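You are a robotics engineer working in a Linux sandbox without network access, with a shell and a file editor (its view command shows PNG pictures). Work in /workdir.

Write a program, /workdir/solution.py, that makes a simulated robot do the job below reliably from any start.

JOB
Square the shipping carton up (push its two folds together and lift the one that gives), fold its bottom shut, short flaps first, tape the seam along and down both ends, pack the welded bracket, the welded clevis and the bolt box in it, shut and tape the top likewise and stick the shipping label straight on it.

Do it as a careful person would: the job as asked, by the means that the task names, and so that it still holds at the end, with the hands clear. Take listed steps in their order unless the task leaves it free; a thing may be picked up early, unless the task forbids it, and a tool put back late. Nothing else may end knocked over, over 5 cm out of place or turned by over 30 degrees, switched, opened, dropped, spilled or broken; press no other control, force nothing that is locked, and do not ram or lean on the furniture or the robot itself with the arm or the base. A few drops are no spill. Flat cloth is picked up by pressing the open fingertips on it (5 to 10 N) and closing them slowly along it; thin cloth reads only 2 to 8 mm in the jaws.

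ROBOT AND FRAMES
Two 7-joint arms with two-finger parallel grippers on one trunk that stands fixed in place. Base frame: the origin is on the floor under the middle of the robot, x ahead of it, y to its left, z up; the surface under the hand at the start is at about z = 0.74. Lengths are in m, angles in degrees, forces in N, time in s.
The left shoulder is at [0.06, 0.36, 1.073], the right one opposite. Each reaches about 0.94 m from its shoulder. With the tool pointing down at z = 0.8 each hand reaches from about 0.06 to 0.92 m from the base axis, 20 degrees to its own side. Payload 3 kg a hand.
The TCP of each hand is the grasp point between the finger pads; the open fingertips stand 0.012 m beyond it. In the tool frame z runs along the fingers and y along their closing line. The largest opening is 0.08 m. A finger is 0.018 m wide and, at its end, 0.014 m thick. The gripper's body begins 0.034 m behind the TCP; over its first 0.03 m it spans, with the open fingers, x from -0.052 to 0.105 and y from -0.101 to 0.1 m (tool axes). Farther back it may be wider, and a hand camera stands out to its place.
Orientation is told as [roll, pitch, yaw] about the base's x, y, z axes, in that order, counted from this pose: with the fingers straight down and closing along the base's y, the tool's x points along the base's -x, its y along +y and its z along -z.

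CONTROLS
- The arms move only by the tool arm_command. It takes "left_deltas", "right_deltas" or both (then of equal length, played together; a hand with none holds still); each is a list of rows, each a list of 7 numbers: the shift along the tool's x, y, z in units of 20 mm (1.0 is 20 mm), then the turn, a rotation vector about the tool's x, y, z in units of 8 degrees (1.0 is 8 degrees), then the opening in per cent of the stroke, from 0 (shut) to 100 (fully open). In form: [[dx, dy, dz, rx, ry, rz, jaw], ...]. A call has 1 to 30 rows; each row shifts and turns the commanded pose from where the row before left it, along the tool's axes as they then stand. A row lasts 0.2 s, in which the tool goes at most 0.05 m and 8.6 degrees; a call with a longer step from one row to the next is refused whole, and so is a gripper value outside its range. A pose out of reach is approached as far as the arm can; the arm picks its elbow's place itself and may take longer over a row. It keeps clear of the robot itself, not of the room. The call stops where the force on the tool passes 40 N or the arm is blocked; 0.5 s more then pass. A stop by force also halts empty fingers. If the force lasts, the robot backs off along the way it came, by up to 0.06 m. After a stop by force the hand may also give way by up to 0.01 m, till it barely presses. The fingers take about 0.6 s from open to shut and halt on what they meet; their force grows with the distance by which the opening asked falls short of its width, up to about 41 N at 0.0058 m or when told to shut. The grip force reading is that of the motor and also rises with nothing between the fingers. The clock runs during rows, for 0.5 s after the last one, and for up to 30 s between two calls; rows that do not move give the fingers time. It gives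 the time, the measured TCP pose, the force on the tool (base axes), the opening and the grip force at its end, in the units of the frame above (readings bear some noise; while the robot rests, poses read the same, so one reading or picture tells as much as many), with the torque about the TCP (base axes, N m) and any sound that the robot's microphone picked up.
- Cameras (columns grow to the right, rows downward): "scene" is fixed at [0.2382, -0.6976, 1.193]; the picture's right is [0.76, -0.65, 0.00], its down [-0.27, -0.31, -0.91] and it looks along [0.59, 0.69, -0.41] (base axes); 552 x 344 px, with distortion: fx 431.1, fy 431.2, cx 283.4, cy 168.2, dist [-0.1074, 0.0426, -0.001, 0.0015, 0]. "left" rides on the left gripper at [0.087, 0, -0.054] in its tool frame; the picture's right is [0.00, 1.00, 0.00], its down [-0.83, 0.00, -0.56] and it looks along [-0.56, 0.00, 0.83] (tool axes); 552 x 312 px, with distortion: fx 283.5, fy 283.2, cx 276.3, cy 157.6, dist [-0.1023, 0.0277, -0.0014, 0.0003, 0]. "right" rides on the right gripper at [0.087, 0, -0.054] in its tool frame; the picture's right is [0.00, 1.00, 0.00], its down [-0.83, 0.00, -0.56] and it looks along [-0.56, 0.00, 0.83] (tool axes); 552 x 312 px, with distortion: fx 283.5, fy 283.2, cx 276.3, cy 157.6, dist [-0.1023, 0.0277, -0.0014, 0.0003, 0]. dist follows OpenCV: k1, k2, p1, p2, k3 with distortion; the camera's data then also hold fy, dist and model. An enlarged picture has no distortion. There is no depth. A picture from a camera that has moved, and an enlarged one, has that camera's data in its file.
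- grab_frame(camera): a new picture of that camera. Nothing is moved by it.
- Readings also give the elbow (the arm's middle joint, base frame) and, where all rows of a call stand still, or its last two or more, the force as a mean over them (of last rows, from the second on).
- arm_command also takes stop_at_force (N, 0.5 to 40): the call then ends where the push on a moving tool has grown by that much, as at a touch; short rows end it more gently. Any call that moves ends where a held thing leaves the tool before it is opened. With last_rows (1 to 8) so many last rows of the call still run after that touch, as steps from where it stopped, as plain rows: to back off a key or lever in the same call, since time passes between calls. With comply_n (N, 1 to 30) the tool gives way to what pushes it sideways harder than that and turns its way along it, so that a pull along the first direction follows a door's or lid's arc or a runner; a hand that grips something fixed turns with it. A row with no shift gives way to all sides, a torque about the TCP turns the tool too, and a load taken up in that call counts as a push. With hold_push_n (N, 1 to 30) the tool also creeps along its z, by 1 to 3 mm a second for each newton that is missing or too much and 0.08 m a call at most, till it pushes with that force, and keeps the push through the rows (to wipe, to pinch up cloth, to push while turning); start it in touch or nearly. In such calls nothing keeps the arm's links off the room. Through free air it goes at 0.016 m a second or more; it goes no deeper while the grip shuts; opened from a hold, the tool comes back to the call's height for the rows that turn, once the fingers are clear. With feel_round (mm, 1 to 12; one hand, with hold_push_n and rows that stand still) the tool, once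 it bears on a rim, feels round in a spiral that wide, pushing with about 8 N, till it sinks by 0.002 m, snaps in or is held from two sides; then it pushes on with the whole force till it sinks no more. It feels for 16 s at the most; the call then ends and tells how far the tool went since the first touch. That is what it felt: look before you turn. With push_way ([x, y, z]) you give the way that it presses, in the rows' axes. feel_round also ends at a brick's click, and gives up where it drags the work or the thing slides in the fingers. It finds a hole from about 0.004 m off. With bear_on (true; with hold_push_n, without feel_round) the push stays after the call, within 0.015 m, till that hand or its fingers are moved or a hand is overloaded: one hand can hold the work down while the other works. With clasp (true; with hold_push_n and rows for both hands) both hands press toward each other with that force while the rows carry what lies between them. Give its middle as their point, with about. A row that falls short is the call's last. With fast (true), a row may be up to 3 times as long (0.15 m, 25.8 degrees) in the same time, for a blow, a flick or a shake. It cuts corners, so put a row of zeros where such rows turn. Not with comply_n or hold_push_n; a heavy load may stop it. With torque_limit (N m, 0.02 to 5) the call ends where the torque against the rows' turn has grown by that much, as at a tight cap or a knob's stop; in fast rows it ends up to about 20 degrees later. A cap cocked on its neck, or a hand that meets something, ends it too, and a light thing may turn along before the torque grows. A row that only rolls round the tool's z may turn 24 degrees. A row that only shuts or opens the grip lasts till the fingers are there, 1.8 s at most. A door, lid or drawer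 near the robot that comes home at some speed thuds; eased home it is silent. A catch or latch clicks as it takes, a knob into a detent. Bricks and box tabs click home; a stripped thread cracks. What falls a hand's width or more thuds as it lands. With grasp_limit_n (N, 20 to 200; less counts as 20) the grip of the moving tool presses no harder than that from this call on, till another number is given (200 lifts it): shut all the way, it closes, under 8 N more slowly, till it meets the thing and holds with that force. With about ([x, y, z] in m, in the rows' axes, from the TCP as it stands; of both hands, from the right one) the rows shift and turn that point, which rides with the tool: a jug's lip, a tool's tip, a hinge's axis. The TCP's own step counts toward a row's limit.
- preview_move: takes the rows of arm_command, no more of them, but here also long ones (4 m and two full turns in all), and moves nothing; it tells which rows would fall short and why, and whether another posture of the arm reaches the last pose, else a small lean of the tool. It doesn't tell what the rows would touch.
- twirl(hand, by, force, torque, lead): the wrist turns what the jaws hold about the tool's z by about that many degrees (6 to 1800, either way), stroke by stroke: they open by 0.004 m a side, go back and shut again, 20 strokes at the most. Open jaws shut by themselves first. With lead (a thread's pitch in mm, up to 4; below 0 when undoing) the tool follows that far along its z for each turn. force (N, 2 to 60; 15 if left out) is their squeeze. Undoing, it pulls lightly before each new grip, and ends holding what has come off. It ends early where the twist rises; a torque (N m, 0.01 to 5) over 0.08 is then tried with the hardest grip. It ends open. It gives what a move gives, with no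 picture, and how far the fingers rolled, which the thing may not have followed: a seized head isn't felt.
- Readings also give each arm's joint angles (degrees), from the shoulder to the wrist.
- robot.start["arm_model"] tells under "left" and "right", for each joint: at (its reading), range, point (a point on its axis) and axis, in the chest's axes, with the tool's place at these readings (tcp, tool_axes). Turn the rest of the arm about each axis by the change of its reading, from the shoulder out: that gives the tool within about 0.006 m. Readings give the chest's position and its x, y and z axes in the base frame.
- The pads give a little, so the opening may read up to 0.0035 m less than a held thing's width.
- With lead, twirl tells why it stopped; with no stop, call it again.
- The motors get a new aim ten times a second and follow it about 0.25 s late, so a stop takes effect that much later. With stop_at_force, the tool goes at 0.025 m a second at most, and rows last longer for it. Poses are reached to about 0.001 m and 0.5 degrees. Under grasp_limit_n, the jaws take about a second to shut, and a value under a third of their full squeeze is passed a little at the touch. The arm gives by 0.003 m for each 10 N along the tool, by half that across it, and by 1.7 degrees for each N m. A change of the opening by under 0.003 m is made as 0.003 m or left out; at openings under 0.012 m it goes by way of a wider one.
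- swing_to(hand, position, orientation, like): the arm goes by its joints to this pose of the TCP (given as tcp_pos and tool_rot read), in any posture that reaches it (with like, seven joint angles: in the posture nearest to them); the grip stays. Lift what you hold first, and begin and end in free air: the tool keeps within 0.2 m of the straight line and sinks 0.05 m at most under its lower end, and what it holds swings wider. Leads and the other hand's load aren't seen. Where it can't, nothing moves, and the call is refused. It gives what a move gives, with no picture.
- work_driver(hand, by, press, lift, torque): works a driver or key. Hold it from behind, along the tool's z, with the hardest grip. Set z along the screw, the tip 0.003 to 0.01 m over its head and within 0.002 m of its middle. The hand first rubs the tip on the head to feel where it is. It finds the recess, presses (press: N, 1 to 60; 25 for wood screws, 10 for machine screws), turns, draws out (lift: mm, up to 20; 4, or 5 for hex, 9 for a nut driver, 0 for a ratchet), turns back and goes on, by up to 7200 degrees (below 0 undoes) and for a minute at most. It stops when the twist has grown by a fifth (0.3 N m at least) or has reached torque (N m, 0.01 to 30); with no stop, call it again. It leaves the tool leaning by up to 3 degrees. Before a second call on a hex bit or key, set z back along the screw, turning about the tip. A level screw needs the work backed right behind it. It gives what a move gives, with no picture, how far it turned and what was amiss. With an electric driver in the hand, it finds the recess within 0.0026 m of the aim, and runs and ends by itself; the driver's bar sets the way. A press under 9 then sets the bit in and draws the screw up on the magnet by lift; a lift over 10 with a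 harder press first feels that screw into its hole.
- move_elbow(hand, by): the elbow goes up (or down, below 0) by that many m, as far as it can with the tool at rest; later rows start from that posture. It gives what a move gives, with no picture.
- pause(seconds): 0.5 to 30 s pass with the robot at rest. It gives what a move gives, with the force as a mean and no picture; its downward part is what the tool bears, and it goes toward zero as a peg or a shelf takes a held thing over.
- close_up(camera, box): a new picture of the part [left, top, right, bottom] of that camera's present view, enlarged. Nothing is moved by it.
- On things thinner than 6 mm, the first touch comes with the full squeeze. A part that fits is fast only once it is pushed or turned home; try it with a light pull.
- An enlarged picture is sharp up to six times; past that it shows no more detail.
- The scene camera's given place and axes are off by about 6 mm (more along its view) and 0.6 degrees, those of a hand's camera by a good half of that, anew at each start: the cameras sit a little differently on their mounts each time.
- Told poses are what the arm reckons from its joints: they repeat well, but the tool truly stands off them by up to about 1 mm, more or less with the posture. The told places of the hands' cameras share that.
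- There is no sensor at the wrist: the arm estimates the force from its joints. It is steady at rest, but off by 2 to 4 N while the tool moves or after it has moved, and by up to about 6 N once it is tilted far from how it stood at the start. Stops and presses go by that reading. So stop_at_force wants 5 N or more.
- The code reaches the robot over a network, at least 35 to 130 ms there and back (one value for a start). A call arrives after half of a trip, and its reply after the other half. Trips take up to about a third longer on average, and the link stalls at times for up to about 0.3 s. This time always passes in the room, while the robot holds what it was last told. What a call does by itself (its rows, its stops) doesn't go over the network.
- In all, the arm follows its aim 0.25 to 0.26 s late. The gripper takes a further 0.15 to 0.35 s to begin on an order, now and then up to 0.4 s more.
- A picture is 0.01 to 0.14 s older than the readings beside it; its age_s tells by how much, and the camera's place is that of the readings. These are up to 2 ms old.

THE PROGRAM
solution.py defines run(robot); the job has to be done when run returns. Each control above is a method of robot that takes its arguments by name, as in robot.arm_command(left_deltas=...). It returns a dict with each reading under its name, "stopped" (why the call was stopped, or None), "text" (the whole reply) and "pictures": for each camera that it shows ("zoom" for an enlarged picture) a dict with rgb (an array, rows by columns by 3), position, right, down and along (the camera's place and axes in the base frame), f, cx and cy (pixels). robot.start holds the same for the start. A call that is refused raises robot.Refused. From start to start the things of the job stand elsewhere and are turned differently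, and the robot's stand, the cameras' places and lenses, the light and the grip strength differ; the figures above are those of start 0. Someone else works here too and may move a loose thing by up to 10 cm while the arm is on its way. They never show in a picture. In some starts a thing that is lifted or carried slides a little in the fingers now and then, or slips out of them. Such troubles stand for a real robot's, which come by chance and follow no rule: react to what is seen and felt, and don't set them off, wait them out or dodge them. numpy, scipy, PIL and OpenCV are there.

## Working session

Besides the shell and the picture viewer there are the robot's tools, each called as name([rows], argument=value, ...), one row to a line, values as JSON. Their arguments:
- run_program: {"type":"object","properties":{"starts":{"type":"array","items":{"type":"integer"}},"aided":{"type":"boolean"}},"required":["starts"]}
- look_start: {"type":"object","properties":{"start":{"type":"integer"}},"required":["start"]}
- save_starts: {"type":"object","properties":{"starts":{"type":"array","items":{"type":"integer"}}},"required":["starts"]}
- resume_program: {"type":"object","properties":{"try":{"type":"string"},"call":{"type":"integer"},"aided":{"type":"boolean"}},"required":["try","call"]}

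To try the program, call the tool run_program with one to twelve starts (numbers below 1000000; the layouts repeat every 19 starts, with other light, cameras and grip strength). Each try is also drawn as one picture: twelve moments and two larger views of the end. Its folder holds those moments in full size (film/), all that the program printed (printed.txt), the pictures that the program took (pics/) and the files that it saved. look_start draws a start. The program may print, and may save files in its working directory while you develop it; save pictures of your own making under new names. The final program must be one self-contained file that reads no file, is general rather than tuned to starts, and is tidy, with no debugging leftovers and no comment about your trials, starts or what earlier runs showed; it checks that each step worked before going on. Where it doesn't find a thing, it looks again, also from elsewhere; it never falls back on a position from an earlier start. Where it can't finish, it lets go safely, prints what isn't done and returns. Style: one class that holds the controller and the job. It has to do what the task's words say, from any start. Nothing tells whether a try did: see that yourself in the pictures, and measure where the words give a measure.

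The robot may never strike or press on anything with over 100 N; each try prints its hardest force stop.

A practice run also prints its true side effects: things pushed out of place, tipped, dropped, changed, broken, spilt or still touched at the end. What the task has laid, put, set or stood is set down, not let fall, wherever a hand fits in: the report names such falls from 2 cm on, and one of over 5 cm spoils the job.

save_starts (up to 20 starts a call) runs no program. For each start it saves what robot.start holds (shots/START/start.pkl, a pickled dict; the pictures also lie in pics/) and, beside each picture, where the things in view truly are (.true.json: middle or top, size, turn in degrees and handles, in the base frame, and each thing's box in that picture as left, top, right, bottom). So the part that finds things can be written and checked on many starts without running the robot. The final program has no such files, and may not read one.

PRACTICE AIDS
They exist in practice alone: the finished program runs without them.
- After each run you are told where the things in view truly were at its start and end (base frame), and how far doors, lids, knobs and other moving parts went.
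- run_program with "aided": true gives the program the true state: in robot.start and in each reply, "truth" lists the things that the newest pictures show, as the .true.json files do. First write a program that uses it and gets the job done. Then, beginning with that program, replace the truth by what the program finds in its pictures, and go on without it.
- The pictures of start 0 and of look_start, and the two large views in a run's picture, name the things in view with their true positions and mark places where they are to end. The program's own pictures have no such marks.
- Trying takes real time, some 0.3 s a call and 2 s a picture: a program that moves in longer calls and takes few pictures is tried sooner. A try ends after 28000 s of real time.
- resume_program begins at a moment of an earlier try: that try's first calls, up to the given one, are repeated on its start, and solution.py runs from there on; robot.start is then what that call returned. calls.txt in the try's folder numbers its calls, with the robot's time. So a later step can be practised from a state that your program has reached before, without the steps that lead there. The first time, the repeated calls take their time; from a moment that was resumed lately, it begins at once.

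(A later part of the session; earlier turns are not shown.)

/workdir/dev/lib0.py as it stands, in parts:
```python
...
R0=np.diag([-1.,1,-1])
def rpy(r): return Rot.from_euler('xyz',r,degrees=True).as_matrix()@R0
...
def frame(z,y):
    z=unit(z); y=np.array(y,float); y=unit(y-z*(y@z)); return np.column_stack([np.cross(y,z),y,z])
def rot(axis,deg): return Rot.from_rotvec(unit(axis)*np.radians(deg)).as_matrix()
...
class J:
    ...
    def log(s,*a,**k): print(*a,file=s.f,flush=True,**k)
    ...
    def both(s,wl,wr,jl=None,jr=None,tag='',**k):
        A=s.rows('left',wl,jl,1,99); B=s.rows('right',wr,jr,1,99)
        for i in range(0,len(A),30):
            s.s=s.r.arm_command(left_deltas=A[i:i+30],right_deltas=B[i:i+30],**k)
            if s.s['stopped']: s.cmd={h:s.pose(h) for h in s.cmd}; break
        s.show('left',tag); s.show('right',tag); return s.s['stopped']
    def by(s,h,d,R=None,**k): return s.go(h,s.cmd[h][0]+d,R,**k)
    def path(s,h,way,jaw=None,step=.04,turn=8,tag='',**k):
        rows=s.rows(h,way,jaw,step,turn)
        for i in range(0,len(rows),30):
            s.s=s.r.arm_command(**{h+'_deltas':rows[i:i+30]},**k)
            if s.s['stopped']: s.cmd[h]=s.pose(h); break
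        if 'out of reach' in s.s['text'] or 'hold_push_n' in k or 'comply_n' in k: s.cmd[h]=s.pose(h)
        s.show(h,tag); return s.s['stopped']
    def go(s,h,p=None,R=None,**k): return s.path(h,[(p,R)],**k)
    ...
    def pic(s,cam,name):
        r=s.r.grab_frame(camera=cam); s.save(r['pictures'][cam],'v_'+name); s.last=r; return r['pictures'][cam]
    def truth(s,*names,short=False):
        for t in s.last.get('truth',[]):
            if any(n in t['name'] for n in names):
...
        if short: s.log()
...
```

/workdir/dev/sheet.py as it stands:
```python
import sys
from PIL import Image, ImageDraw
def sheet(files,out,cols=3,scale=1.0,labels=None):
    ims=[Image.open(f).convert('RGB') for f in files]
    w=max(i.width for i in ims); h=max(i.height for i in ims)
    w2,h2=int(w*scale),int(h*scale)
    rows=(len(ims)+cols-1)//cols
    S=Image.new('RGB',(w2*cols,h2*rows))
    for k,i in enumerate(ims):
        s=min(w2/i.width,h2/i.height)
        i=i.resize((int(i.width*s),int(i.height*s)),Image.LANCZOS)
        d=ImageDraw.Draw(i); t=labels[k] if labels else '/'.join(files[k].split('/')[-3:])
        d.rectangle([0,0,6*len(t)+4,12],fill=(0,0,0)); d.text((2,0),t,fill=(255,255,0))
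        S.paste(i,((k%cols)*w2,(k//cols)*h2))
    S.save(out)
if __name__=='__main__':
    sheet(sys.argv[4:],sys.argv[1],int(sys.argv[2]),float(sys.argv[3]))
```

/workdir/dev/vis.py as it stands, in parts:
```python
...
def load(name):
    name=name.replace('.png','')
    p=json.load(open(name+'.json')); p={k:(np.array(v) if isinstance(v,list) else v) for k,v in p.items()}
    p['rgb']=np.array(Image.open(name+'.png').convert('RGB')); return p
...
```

View /workdir/out/a.png

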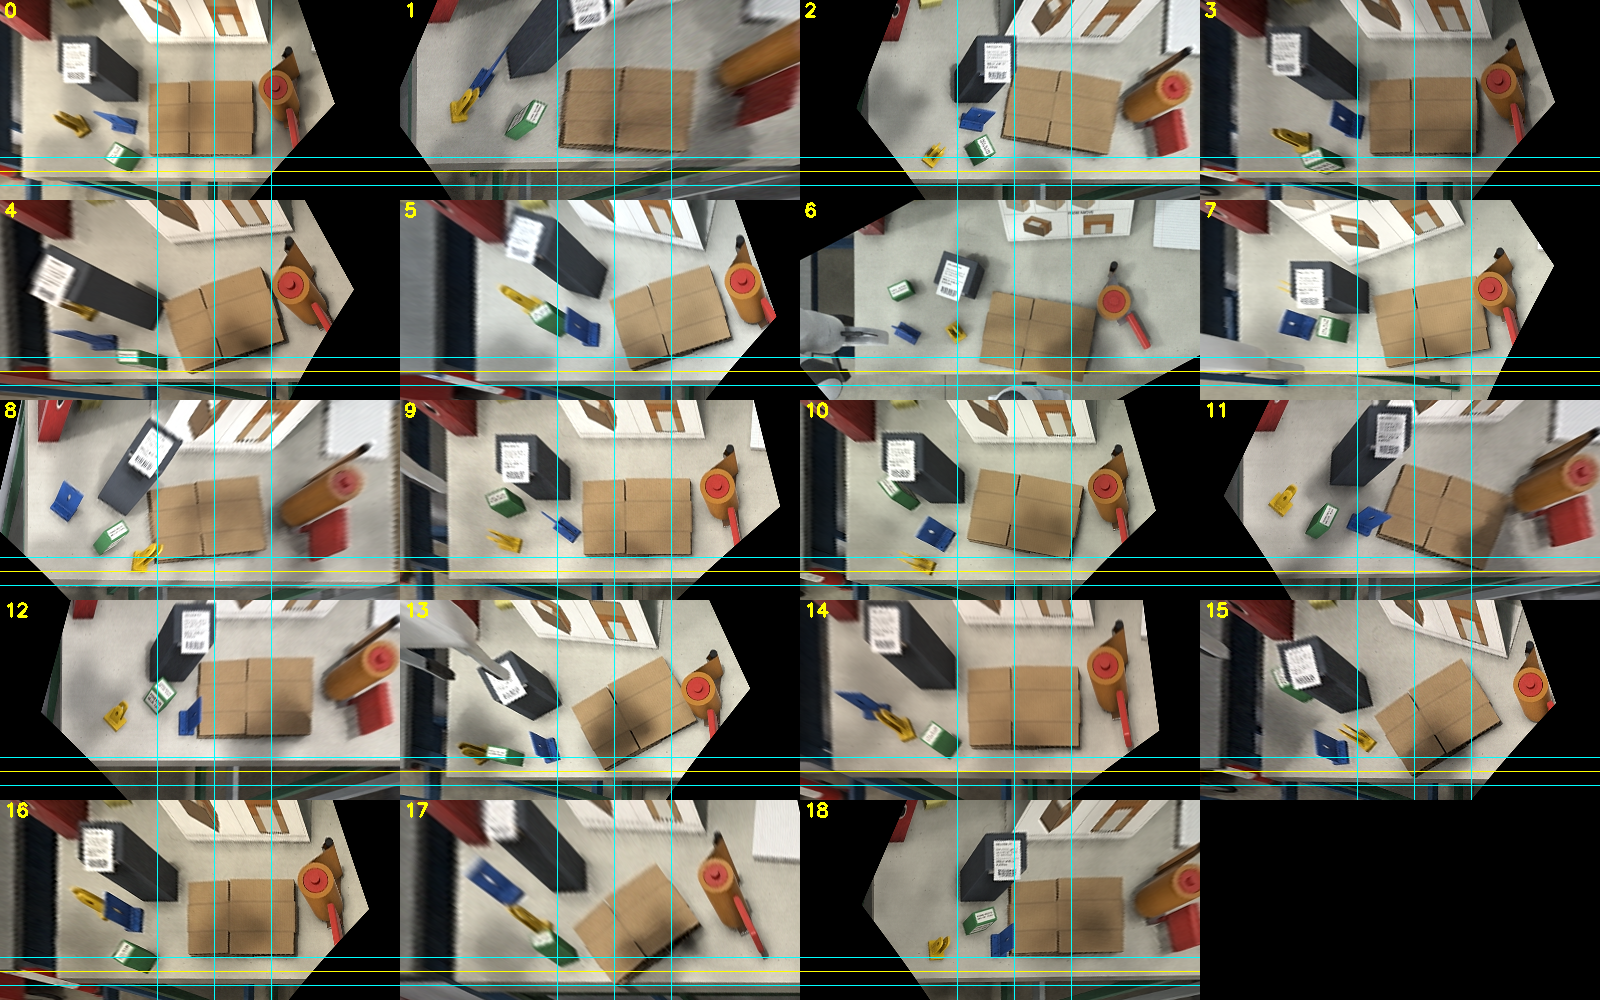

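```bash
cd /workdir; ls; cat dev/lib0.py; cat dev/mk.sh dev/v.sh; cat dev/vis.py
```

```text
dev
out
pics
runs
shots
solution.py
start0
import numpy as np, pickle, json, cv2
from PIL import Image
from scipy.spatial.transform import Rotation as Rot
np.set_printoptions(precision=4,suppress=True,linewidth=160)
R0=np.diag([-1.,1,-1])
def rpy(r): return Rot.from_euler('xyz',r,degrees=True).as_matrix()@R0
def unit(v): v=np.array(v,float); return v/np.linalg.norm(v)
def frame(z,y):
    z=unit(z); y=np.array(y,float); y=unit(y-z*(y@z)); return np.column_stack([np.cross(y,z),y,z])
def rot(axis,deg): return Rot.from_rotvec(unit(axis)*np.radians(deg)).as_matrix()
CAM_P=np.array([0.087,0,-0.054]); CAM_R=np.array([[0,1,0],[-0.8276,0,-0.5613],[-0.5613,0,0.8276]]).T
class J:
    def __init__(s,robot):
        s.r=robot; s.s=robot.start; s.jaw={h:100*s.s[h+'_width']/.08 for h in('left','right')}
        for h in s.jaw:
            if s.s[h+'_gripper_force']>10: s.jaw[h]=0
            s.jaw[h]=float(np.clip(s.jaw[h],0,100))
        s.cmd={h:s.pose(h) for h in s.jaw}; s.f=open('log.txt','w')
    def log(s,*a,**k): print(*a,file=s.f,flush=True,**k)
    def pose(s,h): return np.array(s.s[h+'_tcp_pos']),rpy(s.s[h+'_tool_rot'])
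    def rows(s,h,way,jaw=None,step=.04,turn=8):
        p0,Ra=s.cmd[h]; rows=[]
        if jaw is not None: s.jaw[h]=jaw
        for p,R in way:
            p=p0 if p is None else np.array(p,float); R=Ra if R is None else R
            rv=Rot.from_matrix(Ra.T@R).as_rotvec()
            n=int(max(1,np.ceil(np.linalg.norm(p-p0)/step-1e-6),np.ceil(np.degrees(np.linalg.norm(rv))/turn-1e-6)))
            Rc=Ra
            for i in range(n):
                rows.append([float(v) for v in [*(Rc.T@(p-p0)/n/.02),*(np.degrees(rv)/n/8),s.jaw[h]]])
                Rc=Rc@Rot.from_rotvec(rv/n).as_matrix()
            p0,Ra=p,R
        s.cmd[h]=(p0,Ra)
        return rows
    def show(s,h,tag=''):
        d=s.s; e=1000*(s.pose(h)[0]-s.cmd[h][0]); er=np.degrees(Rot.from_matrix(s.pose(h)[1]@s.cmd[h][1].T).as_rotvec())
        f=lambda v,n=1:' '.join(f'{x:.{n}f}' for x in v)
        s.log(f"{tag} t={d['time_s']} {h[0]} p={f(np.array(d[h+'_tcp_pos'])*1000)} e={f(e)} r={f(d[h+'_tool_rot'],0)} er={f(er)} F={f(d[h+'_force'])} T={f(d[h+'_ft_torque'],2)} w={d[h+'_width']*1000:.1f} g={d[h+'_gripper_force']} q={f(d[h+'_joint angles'],0)}", *[l[:150] for l in d['text'].split('\n') if not l.startswith(('left_','right_','time_s','chest','left joints','right joints'))])
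    def both(s,wl,wr,jl=None,jr=None,tag='',**k):
        A=s.rows('left',wl,jl,1,99); B=s.rows('right',wr,jr,1,99)
        for i in range(0,len(A),30):
            s.s=s.r.arm_command(left_deltas=A[i:i+30],right_deltas=B[i:i+30],**k)
            if s.s['stopped']: s.cmd={h:s.pose(h) for h in s.cmd}; break
        s.show('left',tag); s.show('right',tag); return s.s['stopped']
    def by(s,h,d,R=None,**k): return s.go(h,s.cmd[h][0]+d,R,**k)
    def path(s,h,way,jaw=None,step=.04,turn=8,tag='',**k):
        rows=s.rows(h,way,jaw,step,turn)
        for i in range(0,len(rows),30):
            s.s=s.r.arm_command(**{h+'_deltas':rows[i:i+30]},**k)
            if s.s['stopped']: s.cmd[h]=s.pose(h); break
        if 'out of reach' in s.s['text'] or 'hold_push_n' in k or 'comply_n' in k: s.cmd[h]=s.pose(h)
        s.show(h,tag); return s.s['stopped']
    def go(s,h,p=None,R=None,**k): return s.path(h,[(p,R)],**k)
    def grip(s,h,jaw,**k): return s.go(h,jaw=jaw,tag='grip',**k)
    def swing(s,h,p,R,like=None):
        o=Rot.from_matrix(R@R0.T).as_euler('xyz',degrees=True)
        k={} if like is None else dict(like=[float(v) for v in like])
        s.s=s.r.swing_to(hand=h,position=[float(v) for v in p],orientation=[float(v) for v in o],**k); s.cmd[h]=s.pose(h); s.show(h,'swing')
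    def save(s,p,name):
        Image.fromarray(p['rgb']).save(name+'.png')
        json.dump({k:(v.tolist() if hasattr(v,'tolist') else v) for k,v in p.items() if k!='rgb'},open(name+'.json','w'))
    def zoom(s,cam,box,name):
        r=s.r.close_up(camera=cam,box=[int(b) for b in box]); s.save(r['pictures']['zoom'],'v_'+name); s.last=r; return r['pictures']['zoom']
    def pic(s,cam,name):
        r=s.r.grab_frame(camera=cam); s.save(r['pictures'][cam],'v_'+name); s.last=r; return r['pictures'][cam]
    def truth(s,*names,short=False):
        for t in s.last.get('truth',[]):
            if any(n in t['name'] for n in names):
                if short and 'now' in t: s.log(t['name'].replace('shipping carton ',''),t['now'],end='; ')
                else: s.log('   ',{k:v for k,v in t.items() if k!='box'})
        if short: s.log()
    def look_pose(s,eye,at,right):
        a=unit(np.array(at)-eye); r=np.array(right,float); r=unit(r-a*(a@r)); C=np.column_stack([r,np.cross(a,r),a])
        R=C@CAM_R.T; return np.array(eye)-R@CAM_P,R
    def zoom_at(s,cam,at,size,name):
        if cam=='scene': c=s.r.start['pictures']['scene'] if 'scene' in s.r.start.get('pictures',{}) else s.pic('scene','sc'); P,C,f,cx,cy=c['position'],np.column_stack([c['right'],c['down'],c['along']]),c['f'],c['cx'],c['cy']; H=344
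        else:
            p,R=s.pose(cam); P=p+R@CAM_P; C=R@CAM_R; f,cx,cy=283.5,276,157;H=312
        v=C.T@(np.array(at)-P); x=v[:2]/v[2]; x=x*(1-0.1*(x@x)); u,w=f*x[0]+cx,f*x[1]+cy; hw=f*size/v[2]/2; hh=hw*H/552
        return s.zoom(cam,[max(0,u-hw),max(0,w-hh),min(552,u+hw),min(H,w+hh)],name)
#!/bin/bash
# usage: mk.sh < experiment
cat /workdir/dev/lib0.py - > /workdir/solution.py
#!/bin/bash
# contact sheet of v_*.png of the newest run
d=${RUN:-$(ls -d /workdir/runs/*/ | sort | tail -1)}; cd $d; cut -c1-${W:-300} log.txt | tail -${N:-60}
python3 /workdir/dev/sheet.py /workdir/out/a.png ${1:-3} ${2:-1} $(ls v_*.png | sort)
import numpy as np, json, cv2
from PIL import Image
def load(name):
    name=name.replace('.png','')
    p=json.load(open(name+'.json')); p={k:(np.array(v) if isinstance(v,list) else v) for k,v in p.items()}
    p['rgb']=np.array(Image.open(name+'.png').convert('RGB')); return p
def project(p,X):
    X=np.asarray(X,float); v=(X-p['position'])@np.column_stack([p['right'],p['down'],p['along']])
    x=v[...,0]/v[...,2]; y=v[...,1]/v[...,2]
    if 'dist' in p:
        k1,k2,p1,p2,k3=p['dist']; r=x*x+y*y; g=1+k1*r+k2*r*r+k3*r**3
        x,y=x*g+2*p1*x*y+p2*(r+2*x*x),y*g+p1*(r+2*y*y)+2*p2*x*y
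    return np.stack([p['f']*x+p['cx'],p.get('fy',p['f'])*y+p['cy']],-1)
def ray(p,uv):
    K=np.array([[p['f'],0,p['cx']],[0,p.get('fy',p['f']),p['cy']],[0,0,1]])
    x=cv2.undistortPoints(np.array(uv,float).reshape(-1,1,2),K,np.array(p.get('dist',np.zeros(5)),float)).reshape(-1,2)
    d=np.c_[x,np.ones(len(x))]@np.array([p['right'],p['down'],p['along']]); return d/np.linalg.norm(d,axis=1,keepdims=True)
def tri(obs):
    A=np.zeros((3,3));b=np.zeros(3)
    for p,uv in obs:
        d=ray(p,[uv])[0]; M=np.eye(3)-np.outer(d,d); A+=M; b+=M@p['position']
    return np.linalg.solve(A,b)
def ortho(p,o,ex,ey,xr,yr,res=0.0004,grid=0.01):
    xs=np.arange(xr[0],xr[1],res); ys=np.arange(yr[1],yr[0],-res)
    X=np.array(o)+xs[None,:,None]*np.array(ex)+ys[:,None,None]*np.array(ey)
    uv=project(p,X).astype(np.float32)
    im=cv2.remap(p['rgb'],uv[...,0],uv[...,1],cv2.INTER_CUBIC)
    if grid:
        ov=im.copy()
        for g in np.arange(np.ceil(xr[0]/grid),xr[1]/grid):
            c=int(round((g*grid-xr[0])/res)); cv2.line(ov,(c,0),(c,len(ys)),(0,255,255),1); cv2.putText(im,str(int(round(g*grid*1000))),(c-8,10),0,.3,(255,255,255))
        for g in np.arange(np.ceil(yr[0]/grid),yr[1]/grid):
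            c=int(round((yr[1]-g*grid)/res)); cv2.line(ov,(0,c),(len(xs),c),(0,255,255),1); cv2.putText(im,str(int(round(g*grid*1000))),(0,c+3),0,.3,(255,255,255))
        im=cv2.addWeighted(im,.75,ov,.25,0)
    return im
```

View /workdir/start0/pics/000_scene.png

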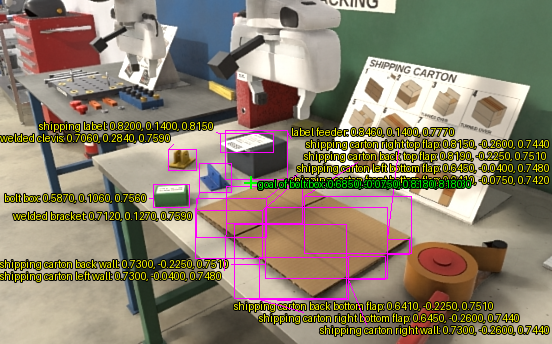

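```bash
cd /workdir; python3 - <<'E'
import json,pickle,numpy as np
np.set_printoptions(precision=4,suppress=True,linewidth=160)
t=json.load(open('shots/0/pics/000_scene.true.json'))
for o in (t if isinstance(t,list) else t.get('things',t)):
    print({k:v for k,v in o.items() if k!='box'})
s=pickle.load(open('shots/0/start.pkl','rb'))
print(s.keys())
for h in('left','right'):
    m=s['arm_model'][h]
    for k,v in m.items():
        if isinstance(v,list) and isinstance(v[0],dict):
            for j in v: print(j)
        else: print(k,v)
print({k:v for k,v in s['arm_model'].items() if k not in('left','right')})
E
```

```text
{'name': 'shipping carton', 'centre': [0.73, -0.075, 0.742], 'size': [0.22, 0.101, 0.004], 'yaw': -90.0, 'tilt': 0, 'foot_top_z': [0.74, 0.743]}
{'name': 'welded bracket', 'centre': [0.712, 0.127, 0.759], 'size': [0.08, 0.05, 0.038], 'yaw': -101.0, 'tilt': 0, 'foot_top_z': [0.74, 0.778]}
{'name': 'shipping carton inside', 'top': [0.685, -0.075, 0.818], 'size': [0.208, 0.138], 'yaw': -90.0}
{'name': 'welded clevis', 'centre': [0.706, 0.284, 0.759], 'size': [0.066, 0.048, 0.039], 'yaw': 32.0, 'tilt': 0, 'foot_top_z': [0.74, 0.779]}
{'name': 'bolt box', 'centre': [0.587, 0.106, 0.756], 'size': [0.07, 0.045, 0.032], 'yaw': 147.0, 'tilt': 0, 'foot_top_z': [0.74, 0.772]}
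{'name': 'shipping label', 'centre': [0.82, 0.14, 0.815], 'size': [0.076, 0.114, 0.0], 'yaw': -90.0, 'tilt': 0, 'foot_top_z': [0.814, 0.816]}
{'name': 'shipping carton back bottom flap', 'centre': [0.641, -0.225, 0.751], 'handles': [[0.612, -0.26, 0.751]], 'moves': 'turns', 'axis': [0.0, -1.0, 0.0], 'pivot': [0.679, -0.225, 0.751], 'now': 0.0, 'shut_open': [90.0, 0.0]}
{'name': 'shipping carton right bottom flap', 'centre': [0.645, -0.26, 0.744], 'handles': [[0.615, -0.236, 0.744]], 'moves': 'turns', 'axis': [0.0, 1.0, -0.03], 'pivot': [0.683, -0.26, 0.744], 'now': -0.0, 'shut_open': [90.0, 0.0]}
{'name': 'shipping carton back wall', 'centre': [0.73, -0.225, 0.751], 'moves': 'turns', 'axis': [-1.0, 0.0, 0.0], 'pivot': [0.73, -0.335, 0.749], 'now': 178.0, 'shut_open': [90.0, 0.0]}
{'name': 'shipping carton right wall', 'centre': [0.73, -0.26, 0.744], 'moves': 'turns', 'axis': [-1.0, 0.0, 0.0], 'pivot': [0.73, -0.185, 0.743], 'now': 2.0, 'shut_open': [90.0, 0.0]}
{'name': 'shipping carton front bottom flap', 'centre': [0.641, -0.075, 0.742], 'handles': [[0.611, -0.039, 0.742]], 'moves': 'turns', 'axis': [0.0, 1.0, 0.0], 'pivot': [0.679, -0.075, 0.742], 'now': 0.0, 'shut_open': [90.0, 0.0]}
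{'name': 'shipping carton left bottom flap', 'centre': [0.645, -0.04, 0.748], 'handles': [[0.615, -0.064, 0.749]], 'moves': 'turns', 'axis': [0.0, -1.0, 0.03], 'pivot': [0.683, -0.04, 0.748], 'now': 0.0, 'shut_open': [90.0, 0.0]}
{'name': 'shipping carton back top flap', 'centre': [0.819, -0.225, 0.751], 'handles': [[0.849, -0.225, 0.751]], 'moves': 'turns', 'axis': [0.0, 1.0, 0.0], 'pivot': [0.781, -0.225, 0.751], 'now': 0.0, 'shut_open': [90.0, 0.0]}
{'name': 'shipping carton right top flap', 'centre': [0.815, -0.26, 0.744], 'handles': [[0.845, -0.26, 0.744]], 'moves': 'turns', 'axis': [0.0, -1.0, 0.03], 'pivot': [0.777, -0.26, 0.744], 'now': -0.0, 'shut_open': [90.0, 0.0]}
{'name': 'label feeder', 'centre': [0.846, 0.14, 0.777], 'size': [0.12, 0.118, 0.075], 'yaw': -90.0, 'tilt': 0, 'foot_top_z': [0.74, 0.815]}
{'name': 'shipping carton left wall', 'centre': [0.73, -0.04, 0.748], 'moves': 'turns', 'axis': [-1.0, 0.0, 0.0], 'pivot': [0.73, -0.115, 0.749], 'now': 2.0, 'shut_open': [90.0, 0.0]}
dict_keys(['stopped', 'text', 'time_s', 'left_tcp_pos', 'left_tool_rot', 'left_force', 'left_ft_torque', 'left_width', 'left_gripper_force', 'left_joint angles', 'left_elbow', 'right_tcp_pos', 'right_tool_rot', 'right_force', 'right_ft_torque', 'right_width', 'right_gripper_force', 'right_joint angles', 'right_elbow', 'chest position', 'chest axes', 'pictures', 'arm_model'])
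at [5.21, 7.73, 4.22, 118.51, -0.72, 53.89, 9.77]
range [[-164.0, 164.0], [-99.0, 99.0], [-164.0, 164.0], [6.0, 174.0], [-164.0, 164.0], [-33.0, 179.0], [-209.0, 119.0]]
point [[0.06, 0.36, 0.0], [0.06, 0.36, 0.0], [0.1023, 0.3561, 0.3131], [0.1829, 0.3427, 0.3021], [0.5364, 0.2826, 0.1418], [0.5364, 0.2826, 0.1418], [0.623, 0.2676, 0.0346]]
axis [[0.0, 0.0, -1.0], [0.0909, 0.9959, 0.0], [-0.1339, 0.0122, -0.9909], [0.1633, 0.9865, -0.0099], [-0.7951, 0.1375, 0.5907], [0.1706, 0.9853, 0.0003], [0.0016, -0.0005, 1.0]]
slides [False, False, False, False, False, False, False]
tcp [0.6228, 0.2677, -0.0654]
tool_axes [[-1.0, 0.001, 0.0016], [0.001, 1.0, 0.0005], [-0.0016, 0.0005, -1.0]]
at [8.56, 7.74, 4.75, 114.96, -0.77, 57.36, 13.72]
range [[-164.0, 164.0], [-99.0, 99.0], [-164.0, 164.0], [6.0, 174.0], [-164.0, 164.0], [-33.0, 179.0], [-209.0, 119.0]]
point [[0.06, -0.36, 0.0], [0.06, -0.36, 0.0], [0.1021, -0.3537, 0.3131], [0.1816, -0.3348, 0.3021], [0.5392, -0.2488, 0.1642], [0.5392, -0.2488, 0.1642], [0.6247, -0.228, 0.0572]]
axis [[0.0, 0.0, 1.0], [-0.1489, 0.9889, 0.0], [0.1332, 0.0201, 0.9909], [-0.2296, 0.9732, 0.0112], [0.8179, 0.1991, -0.5398], [-0.2367, 0.9716, -0.0001], [-0.0004, -0.0003, -1.0]]
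slides [False, False, False, False, False, False, False]
tcp [0.6246, -0.2281, -0.0428]
tool_axes [[-1.0, 0.0005, 0.0004], [0.0005, 1.0, -0.0003], [-0.0004, -0.0003, -1.0]]
{}
```

```bash
cd /workdir; python3 - <<'E'
import json,glob,numpy as np
for s in range(19):
    T={}
    for f in glob.glob(f'shots/{s}/pics/*.true.json'):
        t=json.load(open(f))
        for o in (t if isinstance(t,list) else t['things']): T[o['name']]=o
    def g(n):
        o=T.get(n) or next((v for k,v in T.items() if n in k),None)
        return '      -       ' if o is None else f"{o['centre'][0]*100:3.0f},{o['centre'][1]*100:3.0f},{o.get('yaw',0):4.0f}  "
    print(f'{s:2d}',*[g(n) for n in('shipping carton','label feeder','tape','bracket','clevis','bolt box')])
E
python3 - <<'E'
import json,glob
n=set()
for f in glob.glob('/workdir/shots/*/pics/*.true.json'):
    t=json.load(open(f))
    for o in (t if isinstance(t,list) else t['things']): n.add(o['name'])
print(sorted(n))
E
```

```text
 0  73, -8, -90    85, 14, -90         -         71, 13,-101    71, 28,  32    59, 11, 147  
 1  74, -9, -95         -              -         85, 29, -32    75, 36,-174    69, 17, 154  
 2  78,-29,-101    85, -6, -90         -         73, -6,-101    61,  8, -38    62, -7,  27  
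 3  73,-18, -90         -              -         70, -1, 169    65, 17,   1    57,  7, -69  
 4  70,-17, -73    77,  5,-118         -         65, 19, -88    77, 25,-128    58,  1, -92  
 5  71,-32, -73         -              -         69,-11,  -3    78,  8, 149    72, -2, 123  
 6  68,-21,-101    85, -3,-109         -         67, 16,-119    68, -0,  35    82, 18, 114  
 7  70,-20, -79         -              -         69, 17, 160    81, 17,-112    68,  5, 170  
 8  72, -9, -84    82, 13,-124         -         77, 33,  53    59,  6, 172    65, 18, -57  
 9  73,-22, -90    85, -1, -90         -         69, -6,-128    65, 13,-104    77, 12, 112  
10  77,-16,-101    85,  4, -90         -         67,  5, 148    58, 12,-111    81, 18,  39  
11  74,-20,-110    88,  5, -93         -         69,  0,-113    76, 28,  50    69, 15, -27  
12  78,-22, -90    90, -1, -90    79,-61,  10    70, -8,-180    72, 17,  44    77,  3,-138  
13  71,-20, -62    80,  7, -60         -         62,  3,-163    61, 26, 123    59, 16,  81  
14  73,-18, -90    85,  4, -90         -         72, 24,  88    66, 15,  22    61,  1, 144  
15  69,-21, -58    82,  3, -75         -         62,  7,   7    66, -2,-131    83, 20,  26  
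16  73,-22, -90         -              -         73,  8, 176    76, 16, 121    58,  3, 146  
17  67,-23, -54         -         74,-64,  26    83, 16, 144    70,  4,   2    61, -4, 111  
18  73,-28, -90    85, -6, -90    74,-66,  10    64,-13,-179    63,  9,-176    71, -5, -74  
['bolt box', 'label feeder', 'red tape gun', 'shipping carton', 'shipping carton back bottom flap', 'shipping carton back top flap', 'shipping carton back wall', 'shipping carton front bottom flap', 'shipping carton front top flap', 'shipping carton inside', 'shipping carton left bottom flap', 'shipping carton left top flap', 'shipping carton left wall', 'shipping carton right bottom flap', 'shipping carton right top flap', 'shipping carton right wall', 'shipping label', 'welded bracket', 'welded clevis']
```

```bash
cd /workdir; cat > dev/kin.py <<'E'
import numpy as np, pickle
from scipy.spatial.transform import Rotation as Rot
def skew(a): return np.array([[0,-a[2],a[1]],[a[2],0,-a[0]],[-a[1],a[0],0]])
class Arm:
    def __init__(s,start,h):
        m=start['arm_model'][h]; C=np.array(start['chest axes']).T; o=np.array(start['chest position'])
        s.q0=np.radians(m['at']); s.lim=np.radians(m['range']); s.pt=np.array(m['point'])@C.T+o; s.ax=np.array(m['axis'])@C.T
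        s.ax/=np.linalg.norm(s.ax,axis=1,keepdims=True)
        s.tcp=C@m['tcp']+o; s.R=C@np.array(m['tool_axes']).T; s.K=[skew(a) for a in s.ax]; s.K2=[k@k for k in s.K]
    def fk(s,q):
        R=np.eye(3); t=np.zeros(3); P=np.empty((7,3)); A=np.empty((7,3))
        for i in range(7):
            P[i]=R@s.pt[i]+t; A[i]=R@s.ax[i]; d=q[i]-s.q0[i]
            R=R@(np.eye(3)+np.sin(d)*s.K[i]+(1-np.cos(d))*s.K2[i]); t=P[i]-R@s.pt[i]
        return R@s.tcp+t,R@s.R,P,A
    def ik(s,p,R,q,n=60,pull=0.15):
        q=np.array(q,float); mid=s.lim.mean(1); half=np.ptp(s.lim,axis=1)/2
        for k in range(n):
            pp,RR,P,A=s.fk(q); e=np.r_[p-pp,.3*Rot.from_matrix(R@RR.T).as_rotvec()]
            J=np.r_[np.cross(A,pp-P).T,.3*A.T]; Ji=J.T@np.linalg.inv(J@J.T+2e-4*np.eye(6))
            g=-pull*((q-mid)/half)**3*(k<n-8)
            d=Ji@e+g-Ji@(J@g); d*=min(1,.3/max(abs(d).max(),1e-9))
            q=np.clip(q+d,s.lim[:,0]+.02,s.lim[:,1]-.02)
            if np.linalg.norm(e)<2e-4 and abs(d).max()<2e-3: break
        return q,np.linalg.norm(e)
    def margin(s,q): return np.degrees(np.minimum(q-s.lim[:,0],s.lim[:,1]-q).min())
    def follow(s,way,q=None,verbose=True):
        q=s.q0 if q is None else q; p0,Ra=s.fk(q)[:2]; out=[]
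        for p,R in way:
            rv=Rot.from_matrix(Ra.T@R).as_rotvec(); n=int(max(1,np.linalg.norm(p-p0)/.05,np.linalg.norm(rv)/.2)); w=0
            for i in range(1,n+1):
                q,e=s.ik(p0+(p-p0)*i/n,Ra@Rot.from_rotvec(rv*i/n).as_matrix(),q,25); w=max(w,e)
            p0,Ra=p,R; out.append((q,w))
            if verbose: P=s.fk(q)[2]; print(np.round(p,3),'q',np.degrees(q).round().astype(int),'err %.3f'%w,'mar %.0f'%s.margin(q),'elb',P[3].round(2),'wr',P[5].round(2))
        return out
def arms(n=0):
    st=pickle.load(open(f'/workdir/shots/{n}/start.pkl','rb')); return {h:Arm(st,h) for h in('left','right')}
E
python3 - <<'E'
import sys; sys.path.insert(0,'/workdir/dev')
from kin import *; from lib0 import *
A=arms()
print(A['left'].fk(A['left'].q0)[:2])
# stand-up by pinching the short bottom flaps
for h,y in(('left',0.0),('right',-0.22)):
    print(h)
    way=[(np.array([0.62,y,0.83]),rot([0,1,0],-60)@R0),(np.array([0.66,y,0.95]),rot([0,1,0],-15)@R0),(np.array([0.66,y,0.96]),rot([0,1,0],30)@R0)]
    A[h].follow(way)
# taping
for psi in(45,60,90):
    print('psi',psi); z=np.array([np.cos(np.radians(psi)),np.sin(np.radians(psi)),0]); t=np.cross([0,0,1],z); C=np.array([.67,-.13,0]); up=np.array([0,0,1.])
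    way=[]
    for top in(.916,.841):
      for s_,dz,al in((-.122,-.05,10),(-.122,.012,10),(0,.012,0),(.122,.012,-45),(.122,-.05,-65),(.122,-.05,-35)):
        u=-up*np.cos(np.radians(al))+t*np.sin(np.radians(al)); R=frame(z,np.cross(z,-u))
        way.append((C+s_*t+up*(top+dz)-R@[-.195,-.0335,0],R))
    A['right'].follow(way)
E
```

```text
(array([0.6228, 0.2679, 1.0077]), array([[-1.    ,  0.0006, -0.0016],
       [ 0.0006,  1.    ,  0.0005],
       [ 0.0016,  0.0005, -1.    ]]))
left
[0.62 0.   0.83] q [ 92  69 -52 120  30 -20  46] err 0.000 mar 13 elb [0.11 0.04 1.14] wr [0.41 0.06 0.88]
[0.66 0.   0.95] q [ 67  35 -39 101  20  39  21] err 0.000 mar 64 elb [0.2  0.17 1.3 ] wr [0.53 0.03 1.13]
[0.66 0.   0.96] q [ 31  67 -14  28  26 113  26] err 0.000 mar 22 elb [0.35 0.21 1.12] wr [0.69 0.04 1.18]
right
[ 0.62 -0.22  0.83] q [ 66  57 -46 141   8 -32  45] err 0.135 mar 1 elb [ 0.23 -0.11  1.2 ] wr [ 0.4  -0.28  0.89]
[ 0.66 -0.22  0.95] q [ 26  15 -12 123  -1  28  15] err 0.000 mar 51 elb [ 0.21 -0.31  1.36] wr [ 0.52 -0.24  1.13]
[ 0.66 -0.22  0.96] q [17 38 -9 78 10 95  7] err 0.000 mar 61 elb [ 0.31 -0.29  1.27] wr [ 0.69 -0.23  1.18]
psi 45
[ 0.804 -0.264  1.052] q [-32  33  37 103 113  47  42] err 0.000 mar 51 elb [ 0.28 -0.44  1.3 ] wr [ 0.62 -0.38  1.13]
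[ 0.804 -0.264  1.114] q [-37  29  44 103 110  42  48] err 0.000 mar 54 elb [ 0.26 -0.44  1.32] wr [ 0.62 -0.37  1.18]
[ 0.694 -0.154  1.123] q [-44  11  58 123 132  44  27] err 0.000 mar 32 elb [ 0.18 -0.38  1.37] wr [ 0.52 -0.27  1.2 ]
[0.503 0.037 1.09 ] q [-16  -8  57 140 163  47 -35] err 0.062 mar 1 elb [ 0.08 -0.29  1.39] wr [ 0.35 -0.1   1.18]
[0.469 0.071 0.979] q [ -35   49   76  142  163   60 -108] err 0.085 mar 1 elb [ 0.31 -0.44  1.26] wr [ 0.36 -0.12  1.04]
[0.524 0.016 1.045] q [-51  43  87 139 163  45 -70] err 0.039 mar 1 elb [ 0.26 -0.48  1.3 ] wr [ 0.41 -0.17  1.12]
[ 0.804 -0.264  0.977] q [-46  53  56 101 104  36  30] err 0.000 mar 46 elb [ 0.3  -0.51  1.23] wr [ 0.64 -0.39  1.06]
[ 0.804 -0.264  1.039] q [-48  46  59 102 104  34  36] err 0.000 mar 53 elb [ 0.28 -0.5   1.26] wr [ 0.63 -0.38  1.12]
[ 0.694 -0.154  1.048] q [-52  33  68 122 131  38   7] err 0.000 mar 33 elb [ 0.24 -0.47  1.32] wr [ 0.54 -0.29  1.14]
[0.503 0.037 1.015] q [-40  29  79 141 163  54 -69] err 0.046 mar 1 elb [ 0.24 -0.41  1.34] wr [ 0.38 -0.14  1.09]
[0.469 0.071 0.904] q [ -28   59   64  139  162   65 -110] err 0.019 mar 2 elb [ 0.35 -0.43  1.21] wr [ 0.37 -0.12  0.97]
[0.524 0.016 0.97 ] q [-43  52  74 139 161  52 -74] err 0.000 mar 3 elb [ 0.31 -0.48  1.25] wr [ 0.42 -0.17  1.04]
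psi 60
[ 0.834 -0.224  1.052] q [-24  41  30  89  95  55  57] err 0.000 mar 58 elb [ 0.32 -0.43  1.26] wr [ 0.67 -0.37  1.11]
[ 0.834 -0.224  1.114] q [-27  37  36  89  91  52  63] err 0.000 mar 56 elb [ 0.3  -0.43  1.28] wr [ 0.67 -0.37  1.17]
[ 0.699 -0.147  1.123] q [-44  18  56 118 109  51  39] err 0.000 mar 55 elb [ 0.21 -0.41  1.36] wr [ 0.55 -0.3   1.19]
[ 0.465 -0.012  1.09 ] q [ -9 -18  43 152 148  59 -14] err 0.000 mar 16 elb [ 0.03 -0.3   1.39] wr [ 0.32 -0.17  1.16]
[0.424 0.012 0.979] q [ -7   3  45 155 157  68 -58] err 0.000 mar 7 elb [ 0.14 -0.31  1.39] wr [ 0.31 -0.16  1.07]
[ 0.491 -0.027  1.045] q [ -6  -6  35 150 145  62 -13] err 0.000 mar 19 elb [ 0.1  -0.32  1.39] wr [ 0.36 -0.19  1.13]
[ 0.834 -0.224  0.977] q [-29  52  38  88  89  51  51] err 0.000 mar 47 elb [ 0.34 -0.45  1.22] wr [ 0.68 -0.38  1.04]
[ 0.834 -0.224  1.039] q [-31  46  41  89  88  50  56] err 0.000 mar 53 elb [ 0.32 -0.45  1.25] wr [ 0.68 -0.37  1.1 ]
[ 0.699 -0.147  1.048] q [-45  32  59 118 107  46  28] err 0.000 mar 56 elb [ 0.25 -0.45  1.32] wr [ 0.56 -0.31  1.13]
[ 0.465 -0.012  1.015] q [-33  -5  66 152 150  66 -27] err 0.000 mar 14 elb [ 0.11 -0.3   1.39] wr [ 0.34 -0.18  1.1 ]
[0.424 0.012 0.904] q [-31  38  60 150 145  64 -86] err 0.000 mar 19 elb [ 0.29 -0.42  1.3 ] wr [ 0.35 -0.18  0.99]
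[ 0.491 -0.027  0.97 ] q [-52  40  76 145 137  47 -49] err 0.000 mar 27 elb [ 0.26 -0.48  1.3 ] wr [ 0.41 -0.22  1.06]
psi 90
[ 0.859 -0.13   1.052] q [-6 69 22 40 71 82 83] err 0.000 mar 30 elb [ 0.38 -0.36  1.11] wr [ 0.77 -0.34  1.08]
[ 0.859 -0.13   1.114] q [-6 65 23 39 71 82 88] err 0.000 mar 31 elb [ 0.38 -0.36  1.14] wr [ 0.77 -0.34  1.13]
[ 0.704 -0.13   1.123] q [-22  28  29 100  82  79  56] err 0.000 mar 63 elb [ 0.27 -0.4   1.32] wr [ 0.63 -0.34  1.17]
[ 0.434 -0.13   1.09 ] q [-26 -15  29 153  96  94  -5] err 0.000 mar 21 elb [ 0.07 -0.32  1.4 ] wr [ 0.38 -0.34  1.16]
[ 0.385 -0.13   0.979] q [-26  -1  30 159  94  89 -44] err 0.000 mar 15 elb [ 0.14 -0.35  1.39] wr [ 0.35 -0.34  1.06]
[ 0.464 -0.13   1.045] q [-26  -2  29 148  93  89  -1] err 0.000 mar 26 elb [ 0.13 -0.35  1.39] wr [ 0.41 -0.34  1.12]
[ 0.859 -0.13   0.977] q [-5 80 23 32 68 83 81] err 0.000 mar 19 elb [ 0.39 -0.36  1.06] wr [ 0.78 -0.34  1.01]
[ 0.859 -0.13   1.039] q [-7 71 23 39 70 82 83] err 0.000 mar 28 elb [ 0.39 -0.36  1.11] wr [ 0.77 -0.34  1.07]
[ 0.704 -0.13   1.048] q [-21  35  29 100  80  77  49] err 0.000 mar 64 elb [ 0.3  -0.41  1.29] wr [ 0.64 -0.34  1.11]
[ 0.434 -0.13   1.015] q [-32  -1  36 153  94  89 -17] err 0.000 mar 21 elb [ 0.14 -0.35  1.39] wr [ 0.39 -0.34  1.09]
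[ 0.385 -0.13   0.904] q [-31  19  34 154  90  79 -56] err 0.000 mar 20 elb [ 0.23 -0.41  1.35] wr [ 0.37 -0.34  0.99]
[ 0.464 -0.13   0.97 ] q [-32  13  36 146  90  82 -11] err 0.000 mar 28 elb [ 0.2  -0.39  1.37] wr [ 0.43 -0.34  1.05]
```

```bash
cd /workdir
dev/mk.sh <<'E'
def run(robot):
    j=J(robot); RL=rpy([0,0,-90]); RR=rpy([0,0,90])
    j.go('left',[0.6,0.25,1.0],RL,jaw=60)
    j.go('right',[0.73,-0.15,0.80],RR,jaw=100)
    j.go('right',[0.73,-0.15,0.768])
    j.by('right',[0,0,-0.012],stop_at_force=8,tag='press')
    j.by('right',[0,0,-0.003],tag='press')
    j.by('right',[-0.04,0,0],step=.01,tag='drag')
    j.by('right',[-0.045,0,0],step=.01,tag='drag')
    j.by('right',[0,0,0.05],jaw=60)
    j.pic('scene','a'); j.truth('carton',short=True); j.log([t for t in j.last['truth'] if t['name']=='shipping carton'])
    c=[t for t in j.last['truth'] if t['name']=='shipping carton'][0]['centre']; x=c[0]
    yl=c[1]+0.117; yr=c[1]-0.2695
    j.go('left',[x,yl+.006,0.80]); j.go('right',[x,yr-.006,0.80])
    j.both([([x,yl+.006,.777],None),([x,yl+.006,.753],None)],[([x,yr-.006,.777],None),([x,yr-.006,.753],None)])
    def at(th,sq,tl=0,tr=0):
        t=np.radians(th); d=0.22*(1-np.cos(t))
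        return ([x,yl-sq-0.3*d,0.753+0.22*(np.sin(t)-np.sin(np.radians(2)))],rot([1,0,0],-tl)@RL),([x,yr+sq+0.7*d,0.753],rot([1,0,0],tr)@RR)
    for seq in([(2,0),(2,.003),(2,.006)],[(3,.008),(4,.009)],[(5,.012),(5,.015)],[(5,.017),(7,.017)],[(10,.014),(13,.010),(16,.006),(20,.003)],[(a,.001) for a in range(25,51,5)]):
        w=[at(*a) for a in seq]
        j.both([a for a,b in w],[b for a,b in w],tag=str(seq[-1]))
        j.pic('scene','b%02d'%seq[-1][0]); j.truth('wall',short=True)
E
```

```text
(no output)
```

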